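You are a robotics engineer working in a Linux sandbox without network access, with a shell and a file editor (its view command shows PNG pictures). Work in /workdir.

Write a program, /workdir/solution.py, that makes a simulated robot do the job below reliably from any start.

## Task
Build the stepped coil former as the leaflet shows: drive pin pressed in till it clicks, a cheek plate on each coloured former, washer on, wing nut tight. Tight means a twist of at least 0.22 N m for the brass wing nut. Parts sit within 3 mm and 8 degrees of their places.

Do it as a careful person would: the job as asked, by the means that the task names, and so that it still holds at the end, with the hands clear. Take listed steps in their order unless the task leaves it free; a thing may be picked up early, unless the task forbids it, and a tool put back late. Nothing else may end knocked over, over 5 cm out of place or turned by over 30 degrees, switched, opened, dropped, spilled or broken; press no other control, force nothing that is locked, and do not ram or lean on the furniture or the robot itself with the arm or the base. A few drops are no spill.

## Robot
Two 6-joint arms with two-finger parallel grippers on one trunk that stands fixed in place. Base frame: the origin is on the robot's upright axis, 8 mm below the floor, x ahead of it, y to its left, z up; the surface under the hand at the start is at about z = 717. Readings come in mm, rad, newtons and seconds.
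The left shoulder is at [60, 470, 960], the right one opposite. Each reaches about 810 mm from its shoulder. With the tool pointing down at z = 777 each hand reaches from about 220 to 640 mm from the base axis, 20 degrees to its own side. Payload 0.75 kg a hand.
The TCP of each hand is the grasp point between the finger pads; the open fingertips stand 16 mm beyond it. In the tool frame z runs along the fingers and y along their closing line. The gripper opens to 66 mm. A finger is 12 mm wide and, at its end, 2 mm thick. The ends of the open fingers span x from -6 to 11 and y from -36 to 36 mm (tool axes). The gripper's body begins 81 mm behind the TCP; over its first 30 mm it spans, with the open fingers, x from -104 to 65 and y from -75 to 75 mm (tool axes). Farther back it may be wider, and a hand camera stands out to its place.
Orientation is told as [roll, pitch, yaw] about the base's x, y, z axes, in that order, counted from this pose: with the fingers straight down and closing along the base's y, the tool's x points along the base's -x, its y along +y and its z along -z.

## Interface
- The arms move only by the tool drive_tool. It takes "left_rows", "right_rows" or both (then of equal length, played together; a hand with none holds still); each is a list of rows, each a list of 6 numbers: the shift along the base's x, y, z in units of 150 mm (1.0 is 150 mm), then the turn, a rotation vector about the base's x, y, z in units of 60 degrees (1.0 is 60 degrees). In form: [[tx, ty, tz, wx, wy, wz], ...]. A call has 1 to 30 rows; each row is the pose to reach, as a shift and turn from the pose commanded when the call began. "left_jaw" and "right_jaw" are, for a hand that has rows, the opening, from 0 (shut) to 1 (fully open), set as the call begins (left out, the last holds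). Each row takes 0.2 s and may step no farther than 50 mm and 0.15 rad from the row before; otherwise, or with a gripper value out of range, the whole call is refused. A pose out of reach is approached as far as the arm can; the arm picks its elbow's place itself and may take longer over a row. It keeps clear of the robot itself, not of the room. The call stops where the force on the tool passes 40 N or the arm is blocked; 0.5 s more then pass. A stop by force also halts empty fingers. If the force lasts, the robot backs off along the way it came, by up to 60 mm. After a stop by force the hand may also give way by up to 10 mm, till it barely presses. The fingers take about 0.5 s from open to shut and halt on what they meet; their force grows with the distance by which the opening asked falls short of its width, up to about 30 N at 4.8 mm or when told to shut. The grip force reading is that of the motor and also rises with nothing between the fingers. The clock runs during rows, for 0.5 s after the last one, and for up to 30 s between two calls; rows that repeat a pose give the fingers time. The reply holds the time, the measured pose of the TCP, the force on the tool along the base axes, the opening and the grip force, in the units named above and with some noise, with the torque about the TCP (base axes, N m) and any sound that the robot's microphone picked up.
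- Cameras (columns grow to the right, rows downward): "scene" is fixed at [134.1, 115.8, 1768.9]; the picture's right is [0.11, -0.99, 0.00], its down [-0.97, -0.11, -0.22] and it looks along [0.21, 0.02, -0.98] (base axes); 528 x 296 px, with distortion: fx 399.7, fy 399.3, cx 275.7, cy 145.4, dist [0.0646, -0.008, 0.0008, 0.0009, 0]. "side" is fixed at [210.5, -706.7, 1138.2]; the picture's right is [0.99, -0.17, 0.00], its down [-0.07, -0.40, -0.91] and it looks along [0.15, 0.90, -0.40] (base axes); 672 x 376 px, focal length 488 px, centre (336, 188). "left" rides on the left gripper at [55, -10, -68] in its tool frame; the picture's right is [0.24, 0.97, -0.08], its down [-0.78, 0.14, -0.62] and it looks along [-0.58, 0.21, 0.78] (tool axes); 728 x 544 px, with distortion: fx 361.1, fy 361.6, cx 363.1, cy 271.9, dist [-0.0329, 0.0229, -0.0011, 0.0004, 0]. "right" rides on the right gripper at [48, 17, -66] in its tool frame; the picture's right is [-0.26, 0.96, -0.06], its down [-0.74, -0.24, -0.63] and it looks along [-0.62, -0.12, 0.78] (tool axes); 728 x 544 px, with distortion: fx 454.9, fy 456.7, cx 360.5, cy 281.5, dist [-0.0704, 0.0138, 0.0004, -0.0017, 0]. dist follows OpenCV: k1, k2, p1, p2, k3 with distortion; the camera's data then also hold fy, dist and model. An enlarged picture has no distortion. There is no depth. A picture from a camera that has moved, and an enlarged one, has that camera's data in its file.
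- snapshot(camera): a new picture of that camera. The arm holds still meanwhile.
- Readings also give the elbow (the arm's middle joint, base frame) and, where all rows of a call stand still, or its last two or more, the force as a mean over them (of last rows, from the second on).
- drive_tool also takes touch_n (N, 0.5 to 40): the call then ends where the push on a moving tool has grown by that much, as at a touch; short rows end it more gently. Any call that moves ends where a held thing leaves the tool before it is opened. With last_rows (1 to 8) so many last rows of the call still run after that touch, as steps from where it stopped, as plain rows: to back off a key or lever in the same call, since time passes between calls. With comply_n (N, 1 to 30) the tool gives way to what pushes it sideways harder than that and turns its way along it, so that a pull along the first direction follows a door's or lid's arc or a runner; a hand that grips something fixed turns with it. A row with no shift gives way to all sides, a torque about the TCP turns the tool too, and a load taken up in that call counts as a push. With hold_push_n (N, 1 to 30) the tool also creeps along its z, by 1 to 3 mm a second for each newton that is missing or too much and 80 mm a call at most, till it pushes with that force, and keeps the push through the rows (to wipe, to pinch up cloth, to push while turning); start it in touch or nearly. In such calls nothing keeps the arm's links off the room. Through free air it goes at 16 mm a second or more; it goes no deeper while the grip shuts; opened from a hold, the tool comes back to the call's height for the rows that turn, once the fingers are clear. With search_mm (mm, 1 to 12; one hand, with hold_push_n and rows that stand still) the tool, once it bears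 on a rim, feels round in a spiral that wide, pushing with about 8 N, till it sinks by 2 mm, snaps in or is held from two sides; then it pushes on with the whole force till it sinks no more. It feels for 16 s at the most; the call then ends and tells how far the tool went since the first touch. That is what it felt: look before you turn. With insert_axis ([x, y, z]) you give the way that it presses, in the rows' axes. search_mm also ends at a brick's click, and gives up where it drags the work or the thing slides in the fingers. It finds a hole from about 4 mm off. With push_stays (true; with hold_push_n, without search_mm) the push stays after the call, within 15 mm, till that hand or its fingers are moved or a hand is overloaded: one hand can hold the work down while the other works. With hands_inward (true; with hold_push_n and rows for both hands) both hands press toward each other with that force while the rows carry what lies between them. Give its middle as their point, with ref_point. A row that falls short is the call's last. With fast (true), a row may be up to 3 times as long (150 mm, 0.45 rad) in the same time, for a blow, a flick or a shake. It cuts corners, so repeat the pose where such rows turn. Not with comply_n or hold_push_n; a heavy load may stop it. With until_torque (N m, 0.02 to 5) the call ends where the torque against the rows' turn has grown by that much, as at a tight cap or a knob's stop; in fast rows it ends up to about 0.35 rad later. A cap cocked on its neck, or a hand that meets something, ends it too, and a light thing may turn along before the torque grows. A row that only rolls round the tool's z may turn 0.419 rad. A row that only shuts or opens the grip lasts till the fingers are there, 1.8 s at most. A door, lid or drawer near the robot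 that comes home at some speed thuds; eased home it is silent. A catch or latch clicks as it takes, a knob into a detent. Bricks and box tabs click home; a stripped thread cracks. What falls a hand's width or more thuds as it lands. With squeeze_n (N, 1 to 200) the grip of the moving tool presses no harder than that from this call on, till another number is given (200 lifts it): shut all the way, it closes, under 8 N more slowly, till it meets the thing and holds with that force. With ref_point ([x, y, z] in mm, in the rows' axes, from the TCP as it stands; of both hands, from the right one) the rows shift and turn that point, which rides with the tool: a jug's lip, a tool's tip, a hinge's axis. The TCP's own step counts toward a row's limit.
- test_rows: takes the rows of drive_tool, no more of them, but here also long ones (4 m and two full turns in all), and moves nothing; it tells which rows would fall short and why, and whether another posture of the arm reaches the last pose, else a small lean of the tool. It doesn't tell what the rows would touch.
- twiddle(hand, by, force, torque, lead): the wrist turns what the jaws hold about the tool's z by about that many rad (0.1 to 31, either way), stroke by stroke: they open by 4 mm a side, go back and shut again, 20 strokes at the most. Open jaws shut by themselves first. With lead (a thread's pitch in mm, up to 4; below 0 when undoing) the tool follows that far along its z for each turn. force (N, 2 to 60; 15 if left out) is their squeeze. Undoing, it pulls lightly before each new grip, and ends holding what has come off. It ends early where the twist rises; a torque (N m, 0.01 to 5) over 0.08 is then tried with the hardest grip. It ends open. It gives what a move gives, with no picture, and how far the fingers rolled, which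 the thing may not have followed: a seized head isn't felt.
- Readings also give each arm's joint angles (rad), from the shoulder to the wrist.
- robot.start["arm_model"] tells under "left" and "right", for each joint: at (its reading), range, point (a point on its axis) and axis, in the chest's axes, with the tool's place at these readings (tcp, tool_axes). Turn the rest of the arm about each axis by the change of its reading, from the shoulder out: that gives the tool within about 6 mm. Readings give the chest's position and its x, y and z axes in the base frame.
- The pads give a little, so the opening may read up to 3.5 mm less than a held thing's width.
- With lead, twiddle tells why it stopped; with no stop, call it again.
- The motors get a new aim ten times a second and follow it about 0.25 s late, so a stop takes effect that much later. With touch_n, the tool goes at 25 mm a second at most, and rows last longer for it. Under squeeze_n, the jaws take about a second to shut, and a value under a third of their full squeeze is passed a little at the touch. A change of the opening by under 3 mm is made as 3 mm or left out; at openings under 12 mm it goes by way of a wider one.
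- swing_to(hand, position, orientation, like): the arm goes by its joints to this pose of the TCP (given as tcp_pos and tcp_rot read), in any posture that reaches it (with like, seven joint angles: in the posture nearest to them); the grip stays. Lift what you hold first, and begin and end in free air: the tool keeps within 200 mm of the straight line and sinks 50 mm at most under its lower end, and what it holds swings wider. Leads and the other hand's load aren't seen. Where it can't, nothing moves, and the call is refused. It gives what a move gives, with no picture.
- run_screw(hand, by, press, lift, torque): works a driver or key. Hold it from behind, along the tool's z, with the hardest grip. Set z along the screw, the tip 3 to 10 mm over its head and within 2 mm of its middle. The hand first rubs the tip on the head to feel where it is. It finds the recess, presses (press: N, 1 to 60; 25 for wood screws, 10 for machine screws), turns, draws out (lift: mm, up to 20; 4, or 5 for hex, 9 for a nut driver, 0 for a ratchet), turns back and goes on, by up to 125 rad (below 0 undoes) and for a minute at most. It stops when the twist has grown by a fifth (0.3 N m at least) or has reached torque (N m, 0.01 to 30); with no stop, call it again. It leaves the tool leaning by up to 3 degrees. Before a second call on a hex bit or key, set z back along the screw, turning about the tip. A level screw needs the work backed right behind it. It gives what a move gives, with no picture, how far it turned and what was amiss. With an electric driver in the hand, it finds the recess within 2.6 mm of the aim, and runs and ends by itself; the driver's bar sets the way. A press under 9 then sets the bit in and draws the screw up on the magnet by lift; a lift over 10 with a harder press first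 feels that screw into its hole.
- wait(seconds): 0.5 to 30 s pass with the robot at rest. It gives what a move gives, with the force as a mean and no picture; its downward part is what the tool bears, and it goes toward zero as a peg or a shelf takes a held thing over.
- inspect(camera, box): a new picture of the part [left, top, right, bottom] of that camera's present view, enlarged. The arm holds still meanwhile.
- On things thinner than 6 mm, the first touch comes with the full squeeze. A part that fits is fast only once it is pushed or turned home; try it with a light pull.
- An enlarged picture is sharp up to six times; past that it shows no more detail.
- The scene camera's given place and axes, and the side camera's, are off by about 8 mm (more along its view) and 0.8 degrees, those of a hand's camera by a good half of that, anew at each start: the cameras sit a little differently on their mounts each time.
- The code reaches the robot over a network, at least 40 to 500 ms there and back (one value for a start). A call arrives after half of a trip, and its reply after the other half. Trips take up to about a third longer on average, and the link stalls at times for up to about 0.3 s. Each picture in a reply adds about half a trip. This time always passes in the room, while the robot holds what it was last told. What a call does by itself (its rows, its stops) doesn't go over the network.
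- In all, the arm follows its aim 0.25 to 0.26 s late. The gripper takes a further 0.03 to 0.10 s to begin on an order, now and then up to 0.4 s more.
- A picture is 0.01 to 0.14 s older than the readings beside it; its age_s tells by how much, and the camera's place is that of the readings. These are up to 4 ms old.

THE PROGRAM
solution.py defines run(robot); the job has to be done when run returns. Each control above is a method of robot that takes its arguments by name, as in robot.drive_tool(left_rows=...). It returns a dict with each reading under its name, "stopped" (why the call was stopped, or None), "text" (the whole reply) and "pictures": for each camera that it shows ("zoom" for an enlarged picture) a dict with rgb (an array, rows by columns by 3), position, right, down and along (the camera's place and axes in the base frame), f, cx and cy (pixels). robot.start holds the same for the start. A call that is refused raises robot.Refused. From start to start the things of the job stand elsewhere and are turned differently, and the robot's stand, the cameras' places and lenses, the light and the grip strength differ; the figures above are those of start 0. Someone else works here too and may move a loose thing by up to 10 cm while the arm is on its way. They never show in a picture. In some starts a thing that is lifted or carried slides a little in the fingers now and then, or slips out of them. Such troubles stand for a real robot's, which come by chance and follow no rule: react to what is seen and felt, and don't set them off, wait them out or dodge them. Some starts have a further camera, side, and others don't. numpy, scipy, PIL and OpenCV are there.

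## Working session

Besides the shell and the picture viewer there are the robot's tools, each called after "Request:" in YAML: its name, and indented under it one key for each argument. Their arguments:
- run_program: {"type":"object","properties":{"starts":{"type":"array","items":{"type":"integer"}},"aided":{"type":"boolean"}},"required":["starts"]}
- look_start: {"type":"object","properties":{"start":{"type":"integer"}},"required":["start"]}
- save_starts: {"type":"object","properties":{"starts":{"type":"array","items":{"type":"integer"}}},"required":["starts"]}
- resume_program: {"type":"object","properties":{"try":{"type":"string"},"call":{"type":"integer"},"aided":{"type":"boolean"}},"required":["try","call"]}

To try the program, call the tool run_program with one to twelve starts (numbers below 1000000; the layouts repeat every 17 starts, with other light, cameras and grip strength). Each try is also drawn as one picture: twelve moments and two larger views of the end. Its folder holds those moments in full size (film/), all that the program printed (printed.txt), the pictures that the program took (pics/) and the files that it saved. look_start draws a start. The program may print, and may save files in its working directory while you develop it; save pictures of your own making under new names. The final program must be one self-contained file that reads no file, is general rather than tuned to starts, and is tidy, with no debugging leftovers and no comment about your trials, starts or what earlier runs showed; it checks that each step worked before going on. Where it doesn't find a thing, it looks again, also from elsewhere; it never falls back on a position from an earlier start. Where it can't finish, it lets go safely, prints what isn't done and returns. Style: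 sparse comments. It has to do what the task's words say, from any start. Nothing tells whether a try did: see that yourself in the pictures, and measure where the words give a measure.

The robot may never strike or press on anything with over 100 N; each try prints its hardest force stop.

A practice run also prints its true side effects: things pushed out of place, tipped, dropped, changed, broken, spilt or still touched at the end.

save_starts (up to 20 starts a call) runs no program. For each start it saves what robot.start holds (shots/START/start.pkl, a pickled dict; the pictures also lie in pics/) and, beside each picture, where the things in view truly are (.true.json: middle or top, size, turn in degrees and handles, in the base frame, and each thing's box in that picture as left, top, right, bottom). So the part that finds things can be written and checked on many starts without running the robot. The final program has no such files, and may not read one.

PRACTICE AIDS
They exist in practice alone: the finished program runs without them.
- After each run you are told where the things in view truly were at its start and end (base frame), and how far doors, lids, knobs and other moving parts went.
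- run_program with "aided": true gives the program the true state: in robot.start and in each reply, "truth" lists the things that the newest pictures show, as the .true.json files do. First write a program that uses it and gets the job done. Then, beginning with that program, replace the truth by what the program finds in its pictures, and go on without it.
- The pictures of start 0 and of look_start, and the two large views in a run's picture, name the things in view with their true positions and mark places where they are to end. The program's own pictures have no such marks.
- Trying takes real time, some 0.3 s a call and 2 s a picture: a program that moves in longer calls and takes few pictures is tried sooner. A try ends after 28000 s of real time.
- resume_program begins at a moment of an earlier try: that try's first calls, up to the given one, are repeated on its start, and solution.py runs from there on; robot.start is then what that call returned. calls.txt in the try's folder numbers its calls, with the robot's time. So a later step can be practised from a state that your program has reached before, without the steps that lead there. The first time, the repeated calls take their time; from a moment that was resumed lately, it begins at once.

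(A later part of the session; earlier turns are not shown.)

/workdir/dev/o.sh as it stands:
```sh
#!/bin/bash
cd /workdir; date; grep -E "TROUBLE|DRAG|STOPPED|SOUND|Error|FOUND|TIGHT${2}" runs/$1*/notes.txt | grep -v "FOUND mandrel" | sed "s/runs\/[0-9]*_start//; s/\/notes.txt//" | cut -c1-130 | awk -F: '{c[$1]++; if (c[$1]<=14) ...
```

Request:
run_program:
  starts: [2,38,43,44,45,46,47,48]

```text
start 2: the program ran to its end; ended at 219 s after 93 calls; force stops 0; side effects: former pin is still touched; picture: runs/035_start2/film.png
truly, at the start (base frame, mm): mandrel foot middle [431.0, 135.0, 766.0], turned -161.0 degrees; white former middle [309.0, -35.0, 721.0], turned -101.0 degrees; brown cheek plate middle [435.0, 495.0, 726.0], turned -8.0 degrees; blue former middle [425.0, -35.0, 721.0], turned 23.0 degrees; brown cheek plate middle [423.0, 411.0, 726.0], turned -8.0 degrees; green former middle [322.0, -131.0, 721.0], turned 87.0 degrees; brown cheek plate middle [411.0, 327.0, 726.0], turned -8.0 degrees; yellow former middle [360.0, -225.0, 721.0], turned -3.0 degrees; brown cheek plate middle [317.0, 515.0, 726.0], turned -5.0 degrees; red former middle [379.0, -111.0, 721.0], turned -122.0 degrees; brown cheek plate middle [304.0, 431.0, 726.0], turned 157.0 degrees; wide washer middle [293.0, 342.0, 726.0], turned -89.0 degrees; drive pin middle [308.0, -202.0, 759.0], turned 127.0 degrees; brass wing nut middle [280.0, -209.0, 725.0], turned 79.0 degrees; former board middle [344.0, -108.0, 722.0], turned -97.0 degrees; cheek board middle [365.0, 419.0, 716.0], turned -98.0 degrees
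truly, at the end (base frame, mm): mandrel foot middle [431.0, 135.0, 766.0], turned -161.0 degrees; white former middle [309.0, -35.0, 721.0], turned -101.0 degrees; brown cheek plate middle [435.0, 495.0, 726.0], turned -8.0 degrees; blue former middle [425.0, -35.0, 721.0], turned 23.0 degrees; brown cheek plate middle [423.0, 411.0, 726.0], turned -8.0 degrees; green former middle [322.0, -131.0, 721.0], turned 87.0 degrees; brown cheek plate middle [411.0, 327.0, 726.0], turned -8.0 degrees; yellow former middle [360.0, -225.0, 721.0], turned -3.0 degrees; brown cheek plate middle [317.0, 515.0, 726.0], turned -5.0 degrees; red former middle [379.0, -111.0, 721.0], turned -122.0 degrees; brown cheek plate middle [304.0, 431.0, 726.0], turned 157.0 degrees; wide washer middle [293.0, 342.0, 726.0], turned -89.0 degrees; drive pin middle [414.0, 130.0, 779.0], turned -11.0 degrees; brass wing nut middle [280.0, -209.0, 725.0], turned 79.0 degrees; former board middle [344.0, -108.0, 722.0], turned -97.0 degrees; cheek board middle [365.0, 419.0, 716.0], turned -98.0 degrees
~~~~~~~~~^^^^^^^
  File "solution.py", line 778, in park
    arm.travel(place, self.cruise(arm))
    ~~~~~~~~~~^^^^^^^^^^^^^^^^^^^^^^^^^
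  File "solution.py", line 627, in travel
    self.move(shift(z=height - here[2, 3]) @ here)
    ~~~~~~~~~^^^^^^^^^^^^^^^^^^^^^^^^^^^^^^^^^^^^^
  File "solution.py", line 587, in move
    reply = self.drive(self.way(goal, step), **options)
                       ~~~~~~~~^^^^^^^^^^^^
  File "solution.py", line 531, in way
    raise Trouble(f'the {self.side} hand cannot reach {at(goal).round()}')
<run_path>.Trouble: the right hand cannot reach [411. 126. 937.]

start 38: the program ran to its end; ended at 1746 s after 941 calls; force stops 0; side effects: none; picture: runs/035_start38/film.png
truly, at the start (base frame, mm): mandrel foot middle [371.0, 167.0, 769.0], turned -147.0 degrees; white former middle [397.0, -6.0, 721.0], turned -172.0 degrees; brown cheek plate middle [348.0, 529.0, 724.0], turned 6.0 degrees; blue former middle [298.0, -30.0, 721.0], turned 135.0 degrees; brown cheek plate middle [357.0, 445.0, 724.0], turned 6.0 degrees; green former middle [329.0, -105.0, 721.0], turned 157.0 degrees; brown cheek plate middle [366.0, 361.0, 724.0], turned 6.0 degrees; yellow former middle [424.0, -209.0, 721.0], turned -78.0 degrees; brown cheek plate middle [231.0, 518.0, 724.0], turned -169.0 degrees; red former middle [429.0, -73.0, 721.0], turned 153.0 degrees; brown cheek plate middle [243.0, 436.0, 724.0], turned -179.0 degrees; wide washer middle [248.0, 348.0, 723.0], turned -84.0 degrees; drive pin middle [370.0, -203.0, 761.0], turned 128.0 degrees; brass wing nut middle [309.0, -185.0, 726.0], turned 114.0 degrees; former board middle [378.0, -88.0, 722.0], turned -74.0 degrees; cheek board middle [299.0, 439.0, 714.0], turned -84.0 degrees
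truly, at the end (base frame, mm): mandrel foot middle [342.0, 131.0, 769.0], turned -156.0 degrees; white former middle [342.0, 131.0, 742.0], turned -157.0 degrees; brown cheek plate middle [342.0, 131.0, 797.0], turned 23.0 degrees; blue former middle [342.0, 131.0, 758.0], turned -157.0 degrees; brown cheek plate middle [342.0, 131.0, 766.0], turned 23.0 degrees; green former middle [342.0, 131.0, 774.0], turned -157.0 degrees; brown cheek plate middle [342.0, 131.0, 750.0], turned 23.0 degrees; yellow former middle [341.0, 131.0, 790.0], turned 23.0 degrees; brown cheek plate middle [342.0, 131.0, 813.0], turned 23.0 degrees; red former middle [342.0, 131.0, 805.0], turned -157.0 degrees; brown cheek plate middle [342.0, 131.0, 782.0], turned 23.0 degrees; wide washer middle [342.0, 131.0, 817.0], turned -115.0 degrees; drive pin middle [324.0, 124.0, 769.0], turned 44.0 degrees; brass wing nut middle [342.0, 131.0, 829.0], turned 151.0 degrees; cheek board middle [299.0, 439.0, 714.0], turned -84.0 degrees; copper wire middle [569.0, 582.0, 715.0]
DONE

start 43: the program ran to its end; ended at 1476 s after 790 calls; force stops 0; side effects: none; picture: runs/035_start43/film.png
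truly, at the start (base frame, mm): mandrel foot middle [435.0, 139.0, 764.0], turned 73.0 degrees; white former middle [429.0, -15.0, 717.0], turned -117.0 degrees; brown cheek plate middle [459.0, 524.0, 721.0], turned -12.0 degrees; blue former middle [318.0, 35.0, 717.0], turned -25.0 degrees; brown cheek plate middle [442.0, 442.0, 721.0], turned -12.0 degrees; green former middle [302.0, -44.0, 717.0], turned -13.0 degrees; brown cheek plate middle [425.0, 360.0, 721.0], turned -12.0 degrees; yellow former middle [346.0, -204.0, 717.0], turned 83.0 degrees; brown cheek plate middle [346.0, 548.0, 721.0], turned -12.0 degrees; red former middle [389.0, -91.0, 717.0], turned 96.0 degrees; brown cheek plate middle [329.0, 463.0, 721.0], turned 168.0 degrees; wide washer middle [309.0, 380.0, 721.0], turned -87.0 degrees; drive pin middle [292.0, -139.0, 757.0], turned 37.0 degrees; brass wing nut middle [259.0, -156.0, 722.0], turned 62.0 degrees; cheek board middle [385.0, 454.0, 711.0], turned -102.0 degrees; former board middle [353.0, -73.0, 718.0], turned -98.0 degrees
truly, at the end (base frame, mm): mandrel foot middle [435.0, 139.0, 764.0], turned 73.0 degrees; white former middle [435.0, 139.0, 738.0], turned 72.0 degrees; brown cheek plate middle [435.0, 139.0, 793.0], turned -108.0 degrees; blue former middle [435.0, 139.0, 754.0], turned -108.0 degrees; brown cheek plate middle [435.0, 139.0, 762.0], turned -108.0 degrees; green former middle [435.0, 139.0, 769.0], turned 72.0 degrees; brown cheek plate middle [435.0, 138.0, 746.0], turned -108.0 degrees; yellow former middle [435.0, 139.0, 785.0], turned -108.0 degrees; brown cheek plate middle [434.0, 138.0, 808.0], turned -107.0 degrees; red former middle [435.0, 139.0, 801.0], turned -108.0 degrees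; brown cheek plate middle [435.0, 139.0, 777.0], turned 72.0 degrees; wide washer middle [435.0, 138.0, 812.0], turned -111.0 degrees; drive pin middle [441.0, 157.0, 765.0], turned -51.0 degrees; brass wing nut middle [435.0, 139.0, 824.0], turned 170.0 degrees; cheek board middle [385.0, 454.0, 711.0], turned -102.0 degrees; copper wire middle [675.0, 514.0, 711.0]
DONE

start 44: the program ran to its end; ended at 2042 s after 1072 calls; force stops 0; side effects: none; picture: runs/035_start44/film.png
truly, at the start (base frame, mm): mandrel foot middle [343.0, 194.0, 761.0], turned 127.0 degrees; white former middle [300.0, 43.0, 715.0], turned -175.0 degrees; brown cheek plate middle [360.0, 573.0, 720.0], turned -2.0 degrees; blue former middle [405.0, 39.0, 715.0], turned 145.0 degrees; brown cheek plate middle [357.0, 485.0, 720.0], turned -2.0 degrees; green former middle [342.0, -31.0, 715.0], turned 143.0 degrees; brown cheek plate middle [354.0, 398.0, 720.0], turned -2.0 degrees; yellow former middle [354.0, -125.0, 715.0], turned -75.0 degrees; brown cheek plate middle [232.0, 577.0, 720.0], turned -2.0 degrees; red former middle [406.0, -91.0, 715.0], turned -159.0 degrees; brown cheek plate middle [229.0, 495.0, 720.0], turned 173.0 degrees; wide washer middle [227.0, 402.0, 720.0], turned -111.0 degrees; drive pin middle [323.0, -147.0, 754.0], turned 40.0 degrees; brass wing nut middle [260.0, -98.0, 719.0], turned 119.0 degrees; former board middle [351.0, -38.0, 715.0], turned -91.0 degrees; cheek board middle [293.0, 487.0, 710.0], turned -92.0 degrees
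truly, at the end (base frame, mm): mandrel foot middle [343.0, 194.0, 761.0], turned 127.0 degrees; white former middle [343.0, 194.0, 736.0], turned 127.0 degrees; brown cheek plate middle [343.0, 194.0, 804.0], turned -53.0 degrees; blue former middle [343.0, 194.0, 751.0], turned 127.0 degrees; brown cheek plate middle [343.0, 194.0, 774.0], turned -53.0 degrees; green former middle [343.0, 195.0, 766.0], turned -53.0 degrees; brown cheek plate middle [343.0, 194.0, 759.0], turned -53.0 degrees; yellow former middle [343.0, 194.0, 782.0], turned -53.0 degrees; brown cheek plate middle [343.0, 194.0, 743.0], turned -53.0 degrees; red former middle [343.0, 194.0, 797.0], turned 127.0 degrees; brown cheek plate middle [343.0, 194.0, 789.0], turned 127.0 degrees; wide washer middle [343.0, 195.0, 808.0], turned -141.0 degrees; drive pin middle [331.0, 210.0, 762.0], turned 11.0 degrees; brass wing nut middle [343.0, 194.0, 820.0], turned -157.0 degrees; cheek board middle [293.0, 487.0, 710.0], turned -92.0 degrees; copper wire middle [560.0, 628.0, 709.0]
DONE

start 45: the program ran to its end; ended at 1355 s after 718 calls; force stops 0; side effects: none; picture: runs/035_start45/film.png
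truly, at the start (base frame, mm): mandrel foot middle [448.0, 113.0, 778.0], turned -85.0 degrees; white former middle [321.0, -18.0, 731.0], turned -37.0 degrees; brown cheek plate middle [452.0, 461.0, 735.0], turned -9.0 degrees; blue former middle [296.0, -71.0, 731.0], turned 150.0 degrees; brown cheek plate middle [437.0, 367.0, 735.0], turned -9.0 degrees; green former middle [417.0, -15.0, 731.0], turned 150.0 degrees; brown cheek plate middle [423.0, 273.0, 735.0], turned -9.0 degrees; yellow former middle [419.0, -82.0, 731.0], turned 113.0 degrees; brown cheek plate middle [330.0, 479.0, 735.0], turned -9.0 degrees; red former middle [326.0, -250.0, 728.0], turned -72.0 degrees; brown cheek plate middle [315.0, 385.0, 735.0], turned -9.0 degrees; wide washer middle [301.0, 291.0, 734.0], turned -101.0 degrees; drive pin middle [283.0, -191.0, 771.0], turned -14.0 degrees; brass wing nut middle [332.0, -137.0, 736.0], turned -143.0 degrees; former board middle [350.0, -103.0, 732.0], turned -104.0 degrees; cheek board middle [376.0, 376.0, 725.0], turned -99.0 degrees
truly, at the end (base frame, mm): mandrel foot middle [448.0, 113.0, 778.0], turned -85.0 degrees; white former middle [448.0, 113.0, 752.0], turned -85.0 degrees; brown cheek plate middle [449.0, 113.0, 807.0], turned -85.0 degrees; blue former middle [448.0, 113.0, 768.0], turned 95.0 degrees; brown cheek plate middle [448.0, 113.0, 776.0], turned -85.0 degrees; green former middle [448.0, 113.0, 783.0], turned 95.0 degrees; brown cheek plate middle [448.0, 113.0, 760.0], turned -85.0 degrees; yellow former middle [449.0, 113.0, 799.0], turned 95.0 degrees; brown cheek plate middle [448.0, 113.0, 822.0], turned -86.0 degrees; red former middle [449.0, 113.0, 814.0], turned 95.0 degrees; brown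 cheek plate middle [448.0, 113.0, 791.0], turned -85.0 degrees; wide washer middle [449.0, 112.0, 825.0], turned -107.0 degrees; drive pin middle [450.0, 94.0, 779.0], turned -170.0 degrees; brass wing nut middle [448.0, 113.0, 837.0], turned 120.0 degrees; cheek board middle [376.0, 376.0, 725.0], turned -99.0 degrees; copper wire middle [654.0, 510.0, 726.0]
DONE

start 46: the program ran to its end; ended at 1613 s after 843 calls; force stops 0; side effects: none; picture: runs/035_start46/film.png
truly, at the start (base frame, mm): mandrel foot middle [393.0, -32.0, 768.0], turned 160.0 degrees; white former middle [257.0, -185.0, 722.0], turned 176.0 degrees; brown cheek plate middle [438.0, 310.0, 727.0], turned -6.0 degrees; blue former middle [361.0, -333.0, 722.0], turned 6.0 degrees; brown cheek plate middle [428.0, 217.0, 727.0], turned -6.0 degrees; green former middle [356.0, -200.0, 722.0], turned -88.0 degrees; brown cheek plate middle [419.0, 125.0, 727.0], turned -6.0 degrees; yellow former middle [307.0, -390.0, 722.0], turned 174.0 degrees; brown cheek plate middle [303.0, 320.0, 727.0], turned -173.0 degrees; red former middle [390.0, -266.0, 722.0], turned 179.0 degrees; brown cheek plate middle [300.0, 233.0, 727.0], turned 176.0 degrees; wide washer middle [287.0, 139.0, 727.0], turned 66.0 degrees; drive pin middle [254.0, -350.0, 761.0], turned 163.0 degrees; brass wing nut middle [225.0, -355.0, 727.0], turned 146.0 degrees; former board middle [309.0, -272.0, 723.0], turned -94.0 degrees; cheek board middle [363.0, 224.0, 717.0], turned -96.0 degrees
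truly, at the end (base frame, mm): mandrel foot middle [340.0, -6.0, 768.0], turned 170.0 degrees; white former middle [340.0, -6.0, 743.0], turned 170.0 degrees; brown cheek plate middle [340.0, -7.0, 810.0], turned -11.0 degrees; blue former middle [340.0, -6.0, 758.0], turned -9.0 degrees; brown cheek plate middle [340.0, -6.0, 765.0], turned -9.0 degrees; green former middle [340.0, -6.0, 773.0], turned 171.0 degrees; brown cheek plate middle [340.0, -6.0, 750.0], turned -10.0 degrees; yellow former middle [340.0, -6.0, 788.0], turned 171.0 degrees; brown cheek plate middle [340.0, -6.0, 795.0], turned 170.0 degrees; red former middle [340.0, -6.0, 803.0], turned 170.0 degrees; brown cheek plate middle [340.0, -6.0, 780.0], turned 171.0 degrees; wide washer middle [340.0, -7.0, 814.0], turned 101.0 degrees; drive pin middle [321.0, -3.0, 768.0], turned 94.0 degrees; brass wing nut middle [340.0, -6.0, 826.0], turned 127.0 degrees; former board middle [309.0, -272.0, 723.0], turned -94.0 degrees; cheek board middle [364.0, 224.0, 717.0], turned -97.0 degrees
DONE

start 47: the program ran to its end; ended at 236 s after 82 calls; force stops 0; side effects: former pin is still touched; picture: runs/035_start47/film.png
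truly, at the start (base frame, mm): mandrel foot middle [371.0, 163.0, 775.0], turned 122.0 degrees; white former middle [327.0, 18.0, 728.0], turned -153.0 degrees; brown cheek plate middle [339.0, 535.0, 732.0], turned 5.0 degrees; blue former middle [449.0, 24.0, 728.0], turned -180.0 degrees; brown cheek plate middle [346.0, 450.0, 732.0], turned 5.0 degrees; green former middle [399.0, -210.0, 725.0], turned -161.0 degrees; brown cheek plate middle [353.0, 366.0, 732.0], turned 5.0 degrees; yellow former middle [412.0, -137.0, 728.0], turned 107.0 degrees; brown cheek plate middle [224.0, 527.0, 732.0], turned 12.0 degrees; red former middle [410.0, -78.0, 728.0], turned 179.0 degrees; brown cheek plate middle [231.0, 440.0, 732.0], turned -10.0 degrees; wide washer middle [233.0, 356.0, 732.0], turned -95.0 degrees; drive pin middle [339.0, -171.0, 768.0], turned -96.0 degrees; brass wing nut middle [330.0, -66.0, 733.0], turned 79.0 degrees; former board middle [373.0, -61.0, 729.0], turned -91.0 degrees; cheek board middle [286.0, 446.0, 723.0], turned -85.0 degrees
truly, at the end (base frame, mm): mandrel foot middle [371.0, 163.0, 775.0], turned 122.0 degrees; white former middle [327.0, 18.0, 728.0], turned -153.0 degrees; brown cheek plate middle [339.0, 535.0, 732.0], turned 5.0 degrees; blue former middle [449.0, 24.0, 728.0], turned -180.0 degrees; brown cheek plate middle [346.0, 450.0, 732.0], turned 5.0 degrees; green former middle [399.0, -210.0, 725.0], turned -161.0 degrees; brown cheek plate middle [353.0, 366.0, 732.0], turned 5.0 degrees; yellow former middle [412.0, -137.0, 728.0], turned 107.0 degrees; brown cheek plate middle [224.0, 527.0, 732.0], turned 12.0 degrees; red former middle [410.0, -78.0, 728.0], turned 179.0 degrees; brown cheek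 plate middle [231.0, 440.0, 732.0], turned -10.0 degrees; wide washer middle [233.0, 356.0, 732.0], turned -95.0 degrees; drive pin middle [338.0, -169.0, 886.0], turned -95.0 degrees; brass wing nut middle [330.0, -66.0, 733.0], turned 79.0 degrees; former board middle [373.0, -61.0, 729.0], turned -91.0 degrees
ile "solution.py", line 787, in go
    arm.travel(goal, self.cruise(arm), **options)
    ~~~~~~~~~~^^^^^^^^^^^^^^^^^^^^^^^^^^^^^^^^^^^
  File "solution.py", line 627, in travel
    self.move(shift(z=height - here[2, 3]) @ here)
    ~~~~~~~~~^^^^^^^^^^^^^^^^^^^^^^^^^^^^^^^^^^^^^
  File "solution.py", line 587, in move
    reply = self.drive(self.way(goal, step), **options)
                       ~~~~~~~~^^^^^^^^^^^^
  File "solution.py", line 531, in way
    raise Trouble(f'the {self.side} hand cannot reach {at(goal).round()}')
<run_path>.Trouble: the left hand cannot reach [ 342. -169.  946.]

start 48: the program ran to its end; ended at 1671 s after 890 calls; force stops 0; side effects: none; picture: runs/035_start48/film.png
truly, at the start (base frame, mm): mandrel foot middle [340.0, 129.0, 762.0], turned 4.0 degrees; white former middle [361.0, -6.0, 716.0], turned 139.0 degrees; brown cheek plate middle [357.0, 494.0, 721.0], turned 2.0 degrees; blue former middle [260.0, -25.0, 716.0], turned 55.0 degrees; brown cheek plate middle [360.0, 405.0, 721.0], turned 2.0 degrees; green former middle [287.0, -240.0, 714.0], turned 81.0 degrees; brown cheek plate middle [364.0, 317.0, 721.0], turned 2.0 degrees; yellow former middle [356.0, -238.0, 709.0], turned -175.0 degrees; brown cheek plate middle [241.0, 489.0, 721.0], turned -18.0 degrees; red former middle [346.0, -72.0, 716.0], turned -171.0 degrees; brown cheek plate middle [241.0, 402.0, 721.0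], turned 167.0 degrees; wide washer middle [243.0, 312.0, 720.0], turned 73.0 degrees; drive pin middle [293.0, -194.0, 754.0], turned -105.0 degrees; brass wing nut middle [236.0, -196.0, 721.0], turned 82.0 degrees; former board middle [319.0, -97.0, 717.0], turned -88.0 degrees; cheek board middle [300.0, 403.0, 711.0], turned -88.0 degrees
truly, at the end (base frame, mm): mandrel foot middle [341.0, 129.0, 762.0], turned 4.0 degrees; white former middle [340.0, 129.0, 737.0], turned -175.0 degrees; brown cheek plate middle [341.0, 129.0, 788.0], turned 5.0 degrees; blue former middle [341.0, 129.0, 751.0], turned -175.0 degrees; brown cheek plate middle [341.0, 129.0, 759.0], turned 5.0 degrees; green former middle [341.0, 129.0, 766.0], turned -175.0 degrees; brown cheek plate middle [341.0, 129.0, 744.0], turned 5.0 degrees; yellow former middle [341.0, 129.0, 781.0], turned 5.0 degrees; brown cheek plate middle [340.0, 129.0, 803.0], turned 5.0 degrees; red former middle [341.0, 129.0, 795.0], turned -175.0 degrees; brown cheek plate middle [341.0, 129.0, 773.0], turned -175.0 degrees; wide washer middle [340.0, 129.0, 806.0], turned 50.0 degrees; drive pin middle [359.0, 130.0, 762.0], turned 108.0 degrees; brass wing nut middle [236.0, -199.0, 721.0], turned 82.0 degrees; cheek board middle [306.0, 399.0, 711.0], turned -88.0 degrees; copper wire middle [570.0, 544.0, 712.0]
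^^^^^^^^^^^^^^^^^^^^^^^^^^^^^^^^^^^^^^^^^^^^^^^^^^^^^^^^^^^^
  File "solution.py", line 1723, in main
    j.build(); note('DONE'); print('DONE')
    ~~~~~~~^^
  File "solution.py", line 1309, in build
    self.persist(thing)
    ~~~~~~~~~~~~^^^^^^^
  File "solution.py", line 1324, in persist
    return self.install(thing)
           ~~~~~~~~~~~~^^^^^^^
  File "solution.py", line 1354, in install
    self.fetch(thing)
    ~~~~~~~~~~^^^^^^^
  File "solution.py", line 1443, in fetch
    raise Trouble(f'the {NAMES[thing.kind]} cannot be reached')
<run_path>.Trouble: the wing nut cannot be reached
```

```bash
cd /workdir && dev/o.sh 035
```

```text
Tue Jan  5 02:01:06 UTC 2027
2:91 TROUBLE the right hand cannot reach [411. 126. 813.]
2:91 TROUBLE the right hand cannot reach [411. 126. 937.]
2:91 TROUBLE the right hand cannot reach [411. 126. 937.]
2:91 TROUBLE the right hand cannot reach [411. 126. 937.]
2:91 TROUBLE the right hand cannot reach [411. 126. 937.]
2:91 TROUBLE the right hand cannot reach [411. 126. 937.]
2:91 TROUBLE the right hand cannot reach [411. 126. 937.]
2:91 TROUBLE the right hand cannot reach [411. 126. 937.]
38:134 TROUBLE the drive pin does not go into place
38:144 DRAG [-30.44 -39.67   0.  ] True
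38:217 SOUND snap
38:937 TIGHT [0.06 0.04 0.11 0.3  0.55]
43:96 SOUND snap
43:608 STOPPED stopped in row 4 (left hand): the held thing left the tool; the commanded pose is now the measured one
43:608 TROUBLE the wing nut slipped out of the fingers
43:622 FOUND nut [433.19 141.84 834.17] 0.002 0.881
43:786 TIGHT [0.08 0.16 0.27 0.35 0.56]
44:95 SOUND snap
44:185 TROUBLE the cheek plate is not where it was
44:249 FOUND cheek [343.4  191.91 743.07] 0.167 0.7
44:254 TROUBLE the cheek plate is not where it was
44:334 FOUND cheek [230.97 577.5  721.03] 0.001 1.0
44:347 TROUBLE the cheek plate cannot be set in place as it is held
44:374 TROUBLE the cheek plate cannot be set in place as it is held
44:424 STOPPED stopped in row 6 (left hand): the held thing left the tool; the commanded pose is now the measured one
44:424 TROUBLE the cheek plate slipped out of the fingers
44:439 FOUND cheek [414.51 276.29 704.68] 0.0 1.0
44:1068 TIGHT [-0.07  0.12  0.21  0.39  0.48]
45:103 SOUND snap
45:713 TIGHT [0.04 0.04 0.23 0.35 0.47]
46:47 DRAG [-51.96  30.     0.  ] True
46:157 TROUBLE the drive pin does not go into place
46:211 SOUND snap
46:839 TIGHT [-0.02 -0.04  0.26  0.31  0.45]
47:53 TROUBLE the drive pin is not where it was
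47:67 FOUND pin [ 342.65 -172.5   812.5 ] 0.002 0.842
47:80 TROUBLE the left hand cannot reach [ 342. -169.  946.]
47:81 TROUBLE the left hand cannot reach [ 342. -169.  946.]
47:81 TROUBLE the left hand cannot reach [ 342. -169.  946.]
47:81 TROUBLE the left hand cannot reach [ 342. -169.  946.]
47:81 TROUBLE the left hand cannot reach [ 342. -169.  946.]
47:81 TROUBLE the left hand cannot reach [ 342. -169.  946.]
47:81 TROUBLE the left hand cannot reach [ 342. -169.  946.]
48:51 FOUND nut [ 233.2  -194.28  720.89] 0.0 0.836
48:159 SOUND snap
48:376 TROUBLE the fingers did not get the green former
48:393 FOUND green [ 293.02 -288.35  715.18] 0.0 1.0
48:717 TROUBLE the wing nut cannot be reached
48:731 FOUND nut [ 234.03 -196.48  720.47] 0.0 0.872
48:740 TROUBLE the wing nut cannot be reached
48:755 FOUND nut [ 233.8  -196.44  720.64] 0.0 0.862
48:764 TROUBLE the wing nut cannot be reached
48:779 FOUND nut [ 233.83 -196.54  720.86] 0.0 0.87
48:788 TROUBLE the wing nut cannot be reached
48:803 FOUND nut [ 233.79 -196.56  722.16] 0.0 0.883
48:812 TROUBLE the wing nut cannot be reached
48:827 FOUND nut [ 233.85 -196.49  721.58] 0.0 0.773
NUT 76 low [0.61 0.61 0.7  0.73 0.74] med 0.83
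held cheek 98 low [0.8  0.83 0.86 0.88 0.88] med 0.99
held former 105 low [0.69 0.85 0.85 0.85 0.87] med 1.0
held nut 24 low [0.66 0.71 0.75 0.75 0.76] med 0.82
held pin 52 low [0.63 0.69 0.74 0.81 0.85] med 0.92
held washer 18 low [0.78 0.8  0.82 0.82 0.83] med 0.88
pin top 20 low [0.74 0.84 0.84 0.86 0.87] med 0.91
refresh cheek 66 low [0.11 0.45 0.72 0.86 0.88] med 1.0
refresh cheek seated 30 low [0.71 0.72 0.73 0.73 0.74] med 0.81
refresh former 88 low [0.57 0.8  0.82 0.86 0.98] med 1.0
refresh former seated 30 low [0.65 0.67 0.72 0.73 0.74] med 0.84
refresh mandrel 170 low [0.65 0.66 0.66 0.66 0.67] med 0.88
refresh mandrel seated 10 low [0.74 0.8  0.82 0.84 0.9 ] med 0.9
refresh nut 18 low [0.8  0.8  0.83 0.84 0.86] med 0.88
refresh pin 17 low [0.5  0.55 0.62 0.65 0.71] med 0.78
refresh washer 12 low [0.94 0.98 0.99 0.99 0.99] med 1.0
refresh washer seated 6 low [0.8  0.82 0.82 0.82 0.88] med 0.82
witness 33 low [0.79 0.8  0.8  0.81 0.82] med 0.84
{'pin': [9, 6, 4, 3, 3, 3, 3, 2], 'former': [30], 'stir': [42], 'cheek': [30, 1], 'washer': [6], 'nut': [5]}
{'pin': [0.63, 0.6, 2.19], 'former': [2.27, 2.26, 4.61], 'cheek': [3.55, 1.37, 4.12], 'washer': [0.96, 1.48, 1.72], 'nut': [1.88, 1.33, 1.54]}
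```

```bash
cd /workdir; awk '$1>=46 && $1<=91' runs/035_start2/notes.txt | cut -c1-140 | head -36; echo; awk '$1>=47 && $1<=81' runs/035_start47/notes.txt | grep -v settle | cut -c1-140 | head -18; echo;  awk '$1>=705 && $1<=717' runs/035_start48/notes.txt | cut -c1-200
```

```text
46 plan pin 3.933 right tilt 0.63 19.586 0
47    settle [-2.04 -0.31  1.79]
48 refresh pin 0.972 0.45 [-0.69 -0.42 -0.83  0.01 -0.   -0.04]
48    settle [-27.88  -6.86 -39.03]
50 refresh pin 0.875 0.55 [ 0.53  0.31  0.6   0.02 -0.01 -0.14]
51    settle [ 1.49 -0.53 -5.23]
52    settle [-1.14  0.22 -0.96]
53    settle [-0.69  0.32 -0.48]
54 at grip [-0.19 -0.15  1.79]
54    settle [ 0.2   0.14 -1.8 ]
55 width 4.3 5.586
57 held pin 0.906 0.4 [ 2.17 -0.32  2.36 -0.03  1.05 -0.  ] w 4.3
62 held pin 0.967 0.375 [-1.16  0.15  0.    0.59  2.18  0.  ] w 4.3
62 refresh mandrel 0.761 0.227 [ 0.58  0.31 -0.36 -0.02 -0.    0.27]
66 witness 0.883 0.972 [-0.54 -0.11  0.62 -0.08 -0.03 -0.3 ]
67 held pin 0.903 0.512 [-0.   -0.03  8.81 -0.69 -3.1   0.  ] w 4.3
67    settle [ -4.5   -4.85 -15.19]
68    settle [-3.04 -4.02 -9.31]
69    settle [-3.24 -5.27 -9.37]
70    settle [-3.14 -5.04 -9.34]
71    settle [-2.24 -3.43 -9.39]
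73 TRY pin 0 [ 5.44 -1.11 11.83] [ 9.99 -1.46 11.1 ] [-1.7 -1.9 15.6]
75 witness 0.844 1.0 [-0.4  -0.13  0.48 -0.06 -0.03 -0.28]
76 held pin 0.922 0.537 [-0.96  0.09 -3.22 -0.2  -2.79 -0.  ] w 4.3
76    settle [-4.42 -4.64 -5.58]
77    settle [-2.55 -1.13 -5.45]
78    settle [-2.66 -1.93 -5.37]
79    settle [-2.38 -2.11 -4.97]
80    settle [-2.42 -2.19 -4.98]
82 TRY pin 1 [ 1.04 -0.26  7.44] [ 6.5  -0.54  6.78] [-2.  -4.4 16.4]
84 witness 0.844 1.0 [-0.37 -0.14  0.47 -0.07 -0.04 -0.26]
85 held pin 0.924 0.512 [-1.36 -0.17  3.71  0.36 -5.4   0.01] w 4.3
85    settle [-4.69 -4.52 -7.96]
86    settle [-3.56 -4.37 -7.42]
87    settle [-1.43 -0.55 -6.91]
88    settle [-2.45 -2.93 -6.37]

49 plan pin 4.354 left tilt 0.78 19.777 0
53 refresh pin 0.5 1.0 [ 0.39 -1.01  0.33  0.    0.    0.56]
53 TROUBLE the drive pin is not where it was
60 spot mandrel [375.44 160.9  743.35] [0.96, 0.96, 0.96, 0.96, 0.96, 0.96]
60 FOUND mandrel [375.44 160.9  743.35] 0.0 0.96
67 spot pin [ 342.65 -172.5   812.5 ] [0.84, 0.37, 0.31, 0.29]
67 FOUND pin [ 342.65 -172.5   812.5 ] 0.002 0.842
69 plan pin 4.35 left tilt 0.63 19.777 0
72 refresh pin 0.625 0.4 [ 0.68 -0.31 -0.59 -0.01  0.01 -0.15]
74 refresh pin 0.73 0.512 [ 0.94 -1.61 -1.12  0.02 -0.02 -0.07]
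77 at grip [ 0.21 -0.02  2.01]
78 width 4.3 5.777
80 held pin 0.929 0.525 [ 4.43  0.53 -0.7  -0.12  1.45  0.  ] w 4.3
80 TROUBLE the left hand cannot reach [ 342. -169.  946.]
81 TROUBLE the left hand cannot reach [ 342. -169.  946.]
81 TROUBLE the left hand cannot reach [ 342. -169.  946.]
81 TROUBLE the left hand cannot reach [ 342. -169.  946.]
81 TROUBLE the left hand cannot reach [ 342. -169.  946.]

707 refresh washer 0.9 1.0 [-0.27  0.41  0.06 -0.   -0.    0.  ]
707 CHECKPOINT washer t 1313.5 cpu 104.621
709 REFUSED [ 236.53 -185.54  727.28] fall short: row 5, 6 (row 5: the arm would meet the robot's body; short by 47.0 mm and 0.0 rad; no clear posture reaches the last pose from here; it d
710 REFUSED [ 235.61 -207.18  727.39] fall short: row 5, 6 (row 5: the arm would meet the robot's body; short by 49.0 mm and 0.0 rad; no clear posture reaches the last pose from here; it d
711 REFUSED [ 235.69 -194.25  727.43] fall short: row 5, 6 (row 5: the arm would meet the robot's body; short by 31.0 mm and 0.0 rad; no clear posture reaches the last pose from here; it d
712 REFUSED [ 235.37 -199.79  727.42] fall short: row 5, 6 (row 5: the arm would meet the robot's body; short by 31.0 mm and 0.0 rad; no clear posture reaches the last pose from here; it d
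713 REFUSED [ 236.05 -190.09  727.88] fall short: row 5, 6 (row 5: the arm would meet the robot's body; short by 37.0 mm and 0.0 rad; no clear posture reaches the last pose from here; it d
714 REFUSED [ 236.53 -185.54  727.28] fall short: row 5, 6 (row 5: the arm would meet the robot's body; short by 47.0 mm and 0.0 rad; no clear posture reaches the last pose from here; it d
715 REFUSED [ 235.12 -197.97  729.07] fall short: row 5, 6 (row 5: the arm would meet the robot's body; short by 37.0 mm and 0.0 rad; no clear posture reaches the last pose from here; it d
716 REFUSED [ 234.84 -203.31  727.7 ] fall short: row 5, 6 (row 5: the arm would meet the robot's body; short by 37.0 mm and 0.0 rad; no clear posture reaches the last pose from here; it d
717 REFUSED [ 235.61 -207.18  727.39] fall short: row 5, 6 (row 5: the arm would meet the robot's body; short by 49.0 mm and 0.0 rad; no clear posture reaches the last pose from here; it d
717 TROUBLE the wing nut cannot be reached
```

```bash
cd /workdir && for s in 38 46 48; do awk '/CHECKPOINT survey/{f=1} /CHECKPOINT pin/{f=0} f' runs/035_start$s/notes.txt | grep -E "TRY|plan|pin top|refresh mandrel|DRAG|home" | cut -c1-110; echo; done
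```

```text
50 plan pin 4.342 right tilt 0.78 19.915 0
66 refresh mandrel 0.974 0.184 [ 0.47  0.64 -0.11 -0.01 -0.    0.01]
77 TRY pin 0 [ 3.88 -2.39  8.79] [ 7.7  -2.22  8.51] [-3.  -4.9 13.1]
86 TRY pin 1 [-2.95  1.24  0.62] [ 1.44  0.23 -0.96] [-3.8 -7.5  7.5]
95 TRY pin 2 [-4.51  0.48 -0.09] [0.9  0.39 0.27] [-4.5 -9.3  3.4]
104 TRY pin 3 [-2.26  3.21  2.87] [2.6  2.06 2.1 ] [-2.2 -2.5  5. ]
113 TRY pin 4 [-3.55  0.88  2.02] [-0.06 -0.74  1.99] [-4.3 -7.3  6.7]
119 TRY pin 5 [-1.77  0.09  1.67] [ 1.05  0.58 -1.54] [-4.3 -7.6  2.6]
127 TRY pin 6 [-3.2   0.64  2.33] [0.26 0.26 2.13] [0.6 0.6 4.9]
134 TRY pin 7 [-2.28 -1.09  3.21] [ 2.74 -2.63  1.92] [-0.9 -2.   3.8]
144 plan mandrel 0.423 left tilt 0.0 23.859 0
144 DRAG [-30.44 -39.67   0.  ] True
147 refresh mandrel 0.855 0.959 [-0.44  0.01  0.72 -0.09 -0.1   0.05]
149 refresh mandrel 0.888 0.959 [-0.06 -0.15 -0.14 -0.05 -0.07  0.  ]
171 refresh mandrel 0.845 0.626 [-0.22 -0.46  0.5   0.03 -0.03  0.17]
182 TRY pin 0 [ 0.66 -1.07  4.46] [ 1.43 -1.83 -2.98] [1.1 0.2 1.8]
191 TRY pin 1 [-0.75  1.55  2.45] [-0.64  0.37 -4.51] [ 0.1 -2.4  2.2]
196 home pin [ -0.72   0.   -13.42] -13.803
204 refresh mandrel 0.904 0.979 [ 0.02  0.29 -0.01 -0.08  0.07  0.08]
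204 pin top 0.744 1.0 [0.68 1.38 1.13]
223 refresh mandrel 0.906 0.979 [ 0.19  0.   -0.17 -0.01 -0.01 -0.11]
223 pin top 0.869 1.0 [-1.11 -3.14 -0.09]
239 refresh mandrel 0.916 0.969 [-0.81  0.62 -0.09 -0.   -0.04 -0.81]
239 pin top 0.838 1.0 [-0.25 -0.84  0.32]
254 refresh mandrel 0.912 0.979 [-0.02  0.11  0.03 -0.01  0.02  0.07]
254 pin top 0.838 1.0 [0.08 0.32 0.37]

47 plan mandrel 0.484 right tilt 0.0 23.414 0
47 DRAG [-51.96  30.     0.  ] True
50 refresh mandrel 0.925 0.959 [-0.15 -0.01  0.4   0.01  0.06 -0.06]
52 refresh mandrel 0.925 0.959 [ 0.03 -0.13 -0.1   0.09  0.07  0.02]
75 plan pin 0.533 right tilt 0.0 19.648 0
90 refresh mandrel 0.916 0.913 [-0.03 -0.23  0.87 -0.01  0.08 -0.02]
101 TRY pin 0 [0.31 0.31 2.53] [ 1.21 -2.86  2.29] [-1.5 -1.9 11.7]
110 TRY pin 1 [-1.71  2.31  2.2 ] [ 1.54 -1.43  2.01] [-4.5 -5.2  9. ]
119 TRY pin 2 [-2.86  2.74  2.69] [0.79 0.4  1.76] [-2.  -3.4 10.4]
126 TRY pin 3 [-2.07  2.42  1.86] [-0.76  0.55  1.74] [-0.9 -3.4  8.4]
132 TRY pin 4 [-2.41  2.03  2.91] [-1.35 -0.08  1.41] [-3.8 -6.1 11.4]
141 TRY pin 5 [0.79 0.45 3.74] [ 1.1  -1.07 -2.98] [1.3 2.2 5.9]
149 TRY pin 6 [-2.18  3.22  2.06] [1.94 1.21 1.46] [0.6 1.8 9.3]
157 TRY pin 7 [-1.67  0.99  1.83] [ 0.73 -0.62  1.35] [-1.4 -4.   9.6]
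171 refresh mandrel 0.971 0.885 [-0.2  -0.12  0.47 -0.    0.02 -0.1 ]
182 TRY pin 0 [-0.76 -0.35  1.86] [ 0.88  1.16 -2.77] [-2.1 -3.7  6.6]
188 TRY pin 1 [-0.3  -0.93  1.56] [ 0.16 -0.14 -4.29] [-2.6 -4.6  6. ]
193 home pin [-0.04 -0.25 -6.89] -13.18
201 refresh mandrel 0.944 0.958 [ 0.41 -0.06 -0.45 -0.04  0.01  0.18]
201 pin top 0.931 1.0 [ 0.14 -0.15  4.83]
218 refresh mandrel 0.895 0.958 [-0.11 -0.23  0.06  0.    0.02 -0.11]
218 pin top 0.912 1.0 [1.05 0.33 0.34]
235 refresh mandrel 0.931 0.964 [-0.17  0.07  0.34 -0.   -0.03  0.03]
235 pin top 0.931 1.0 [-0.57 -0.18 -0.32]

52 plan pin 4.02 right tilt 0.78 19.551 0
68 refresh mandrel 0.993 0.748 [-0.53  0.49 -0.45 -0.01  0.04  0.02]
79 TRY pin 0 [ 0.65 -0.89  2.02] [-1.83 -0.31 -0.76] [-5.5 -7.1  4.9]
88 TRY pin 1 [1.7  0.   0.87] [-1.75  0.7  -0.74] [-3.8 -6.9  5.6]
96 TRY pin 2 [ 1.43 -0.19  2.74] [ 0.13 -0.11 -0.57] [ 0.  -1.2  4.7]
105 TRY pin 3 [2.44 0.23 1.92] [ 0.69  0.36 -0.98] [-1.1 -2.   5.3]
114 TRY pin 4 [ 0.61 -0.08  3.06] [-1.9   2.06 -1.13] [-4.9 -7.5  4.9]
123 TRY pin 5 [ 4.54 -1.57  1.09] [ 2.26  0.03 -0.95] [-0.4 -0.5  4.3]
132 TRY pin 6 [ 0.27 -0.33  1.66] [-0.28  0.2  -3.53] [-4.7 -5.4  3.6]
137 home pin [ 0.99 -0.57 -9.12] -12.951
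146 refresh mandrel 0.93 0.964 [ 0.14 -0.38 -0.24  0.02 -0.05 -0.09]
146 pin top 0.963 1.0 [ 0.37 -0.7   4.65]
167 refresh mandrel 0.932 0.964 [ 0.04 -0.1  -0.16  0.02  0.    0.17]
167 pin top 0.894 1.0 [-2.25  3.22 -0.64]
186 refresh mandrel 0.926 0.964 [ 0.13  0.23 -0.18 -0.01 -0.03  0.18]
186 pin top 0.906 1.0 [-1.73 -0.73 -0.68]
205 refresh mandrel 0.917 0.964 [ 0.01  0.05 -0.05  0.    0.   -0.04]
205 pin top 0.912 1.0 [ 0.3  -0.61 -0.3 ]
```

```bash
cd /workdir && awk '($1>=180 && $1<=256) || ($1>=334 && $1<=442)' runs/035_start44/notes.txt | grep -v settle | cut -c1-120; echo; awk '$1>=590 && $1<=612' runs/035_start43/notes.txt | grep -v settle | cut -c1-120; echo;  awk '$1>=75 && $1<=112' runs/035_start46/notes.txt | grep -E "pin|grip" | cut -c1-120; grep "^45 table" runs/035_start44/notes.txt | cut -c1-900
```

```text
181 refresh white 0.743 0.908 [ 0.1   0.41  1.34 -0.02 -0.01  0.04]
181 CHECKPOINT white t 388.9 cpu 56.886
182 plan cheek 0.42 left tilt 0.0 66.0 0
185 refresh cheek 0.108 0.867 [-2.42  2.47  0.19  0.    0.    0.89]
185 TROUBLE the cheek plate is not where it was
193 spot mandrel [343.11 194.93 729.39] [0.92, 0.92, 0.92, 0.92, 0.92, 0.92]
193 FOUND mandrel [343.11 194.93 729.39] 0.001 0.919
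199 spot cheek [338.38 191.29 742.46] [0.48, 0.46, 0.44, 0.44, 0.43, 0.42]
205 spot cheek [408.53  35.02 711.89] [0.5, 0.45, 0.43, 0.43, 0.42, 0.38]
213 spot cheek [342.7  192.59 744.  ] [0.51, 0.43, 0.41, 0.39, 0.36, 0.36]
219 spot cheek [371.28 206.21 729.4 ] [0.51, 0.39, 0.38, 0.35, 0.31, 0.3]
228 spot cheek [346.39 -33.62 711.36] [0.52, 0.52, 0.5, 0.49, 0.49, 0.4]
235 spot cheek [344.24 186.5  749.03] [0.58, 0.55, 0.54, 0.28, 0.28, 0.25]
242 spot cheek [345.96 191.08 756.7 ] [0.5, 0.46, 0.44, 0.4, 0.4, 0.35]
249 spot cheek [343.4  191.91 743.07] [0.7, 0.64, 0.64, 0.63, 0.63, 0.51]
249 FOUND cheek [343.4  191.91 743.07] 0.167 0.7
251 plan cheek 2.297 left tilt 0.0 66.0 0
254 refresh cheek 0.451 0.883 [ 1.15  1.43 -1.77 -1.57  2.06  0.93]
254 TROUBLE the cheek plate is not where it was
334 spot cheek [230.97 577.5  721.03] [1.0, 1.0, 1.0, 1.0, 1.0, 1.0]
334 FOUND cheek [230.97 577.5  721.03] 0.001 1.0
335 REFUSED [233.59 578.82 729.28] fall short: row 5, 6 (row 5: the arm would meet the robot's body; short by 27.0 mm an
336 plan cheek 11.141 left tilt 0.25 66.0 1
339 refresh cheek 0.992 1.0 [-0.07 -0.46  0.78 -0.    0.01  0.04]
341 refresh cheek 0.949 1.0 [ 0.05 -0.07 -0.18 -0.02 -0.01  0.01]
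344 at grip [0.78 0.05 0.79]
345 width 52.4 53.654
347 held cheek 0.963 0.836 [ 0.12 -0.07  0.12  0.11  0.04  0.11] w 52.4
347 TROUBLE the cheek plate cannot be set in place as it is held
354 spot mandrel [343.22 194.94 729.36] []
360 spot mandrel [343.22 194.94 729.36] []
366 spot mandrel [343.22 194.94 729.36] []
373 spot mandrel [343.33 194.78 730.38] [0.86, 0.86, 0.84, 0.84, 0.84, 0.83]
373 FOUND mandrel [343.33 194.78 730.38] 0.008 0.861
374 held cheek 0.981 0.836 [ 0.03  0.    0.   -0.1   0.03  0.03] w 52.4
374 TROUBLE the cheek plate cannot be set in place as it is held
380 spot mandrel [343.33 194.78 730.38] []
386 spot mandrel [400.72  48.58 726.97] [0.39, 0.31]
392 spot mandrel [343.33 194.78 730.38] []
399 spot mandrel [343.37 194.93 730.36] [0.86, 0.86, 0.83, 0.83, 0.83, 0.8]
399 FOUND mandrel [343.37 194.93 730.36] 0.008 0.859
400 place 0.223 [413.   276.   704.83] 2.094
405 held cheek 0.963 0.844 [ 0.03 -0.   -0.03  0.05  0.01  0.01] w 52.4
410 plan cheek 1.467 left tilt 0.0 60.654 0
414 refresh cheek 1.0 0.883 [ 0.25  0.03 -3.56 -0.07 -0.04 -0.12]
416 refresh cheek 1.0 0.906 [ 0.05  0.09  0.09 -0.1  -0.08  0.03]
420 at grip [-0.56 -0.13  4.12]
423 width 52.4 53.654
424 STOPPED stopped in row 6 (left hand): the held thing left the tool; the commanded pose is now the measured one
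424 TROUBLE the cheek plate slipped out of the fingers
433 spot mandrel [343.03 194.99 729.49] [0.91, 0.91, 0.91, 0.91, 0.91, 0.91]
433 FOUND mandrel [343.03 194.99 729.49] 0.002 0.91
439 spot cheek [414.51 276.29 704.68] [1.0, 1.0, 1.0, 1.0, 1.0, 1.0]
439 FOUND cheek [414.51 276.29 704.68] 0.0 1.0
440 plan cheek 0.886 left tilt 0.0 60.654 0

591 at grip [0.03 0.   0.25]
592 width 19.2 19.536
594 held nut 0.871 0.917 [-0.24 -0.07 -0.26 -0.64 -0.53 -0.2 ] w 19.2
598 held nut 0.804 0.935 [-0.09 -0.02 -2.18 -0.36 -0.65 -0.58] w 18.9
598 refresh mandrel 0.677 0.738 [ 0.51 -0.35 -2.14  0.05 -0.02 -2.14]
600 held nut 0.785 0.929 [ 0.15  0.07 -0.31 -0.2  -0.5  -0.07] w 18.9
607 held nut 0.797 0.935 [-1.5   0.01  1.18 -0.44 -0.24  2.33] w 18.9
607 TRY nut 0 [1.74 0.22 4.03] [-0.63 -0.19 -1.25] [ 1.8 -1.2  6. ]
608 STOPPED stopped in row 4 (left hand): the held thing left the tool; the commanded pose is now the measured one
608 TROUBLE the wing nut slipped out of the fingers

75 plan pin 0.533 right tilt 0.0 19.648 0
77 refresh pin 0.738 1.0 [ 0.03 -0.15 -0.55  0.02  0.   -0.05]
79 refresh pin 0.775 1.0 [ 0.7   0.11 -1.93  0.11  0.03  0.15]
83 at grip [-0.21  0.6   2.19]
86 held pin 0.628 0.537 [-3.42 -0.2   3.99 -0.68 -3.74 -0.  ] w 4.3
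90 held pin 1.0 0.525 [ 1.99  0.55 -0.    0.23  1.94  0.  ] w 4.3
95 held pin 0.911 0.575 [-1.38  0.45  0.11  0.64  1.   -0.02] w 4.3
101 TRY pin 0 [0.31 0.31 2.53] [ 1.21 -2.86  2.29] [-1.5 -1.9 11.7]
104 held pin 0.921 0.562 [ 0.65 -0.22  0.   -0.17 -0.75 -0.03] w 4.3
110 TRY pin 1 [-1.71  2.31  2.2 ] [ 1.54 -1.43  2.01] [-4.5 -5.2  9. ]
45 table 701.001 [('green', [342.0, -30.0, 720.0], True), ('blue', [405.0, 39.0, 720.0], True), ('white', [300.0, 44.0, 720.0], True), ('cheek', [293.0, 67.0, 689.0], True), ('yellow', [354.0, -124.0, 720.0], True), ('red', [406.0, -90.0, 720.0], True), ('mandrel', [343.0, 195.0, 730.0], True), ('cheek', [228.0, 495.0, 722.0], True), ('cheek', [356.0, 486.0, 722.0], True), ('cheek', [354.0, 399.0, 722.0], True), ('cheek', [359.0, 574.0, 722.0], True), ('block', [321.0, -121.0, 730.0], True), ('nut', [260.0, -98.0, 720.0], True), ('pin', [323.0, -146.0, 800.0], True), ('washer', [226.0, 402.0, 720.0], True)] [array([350.55, -36.63, 708.67, 260.67, 240.67]), array([292.43, 484.78, 708.67, 275.79, 259.58])]
```

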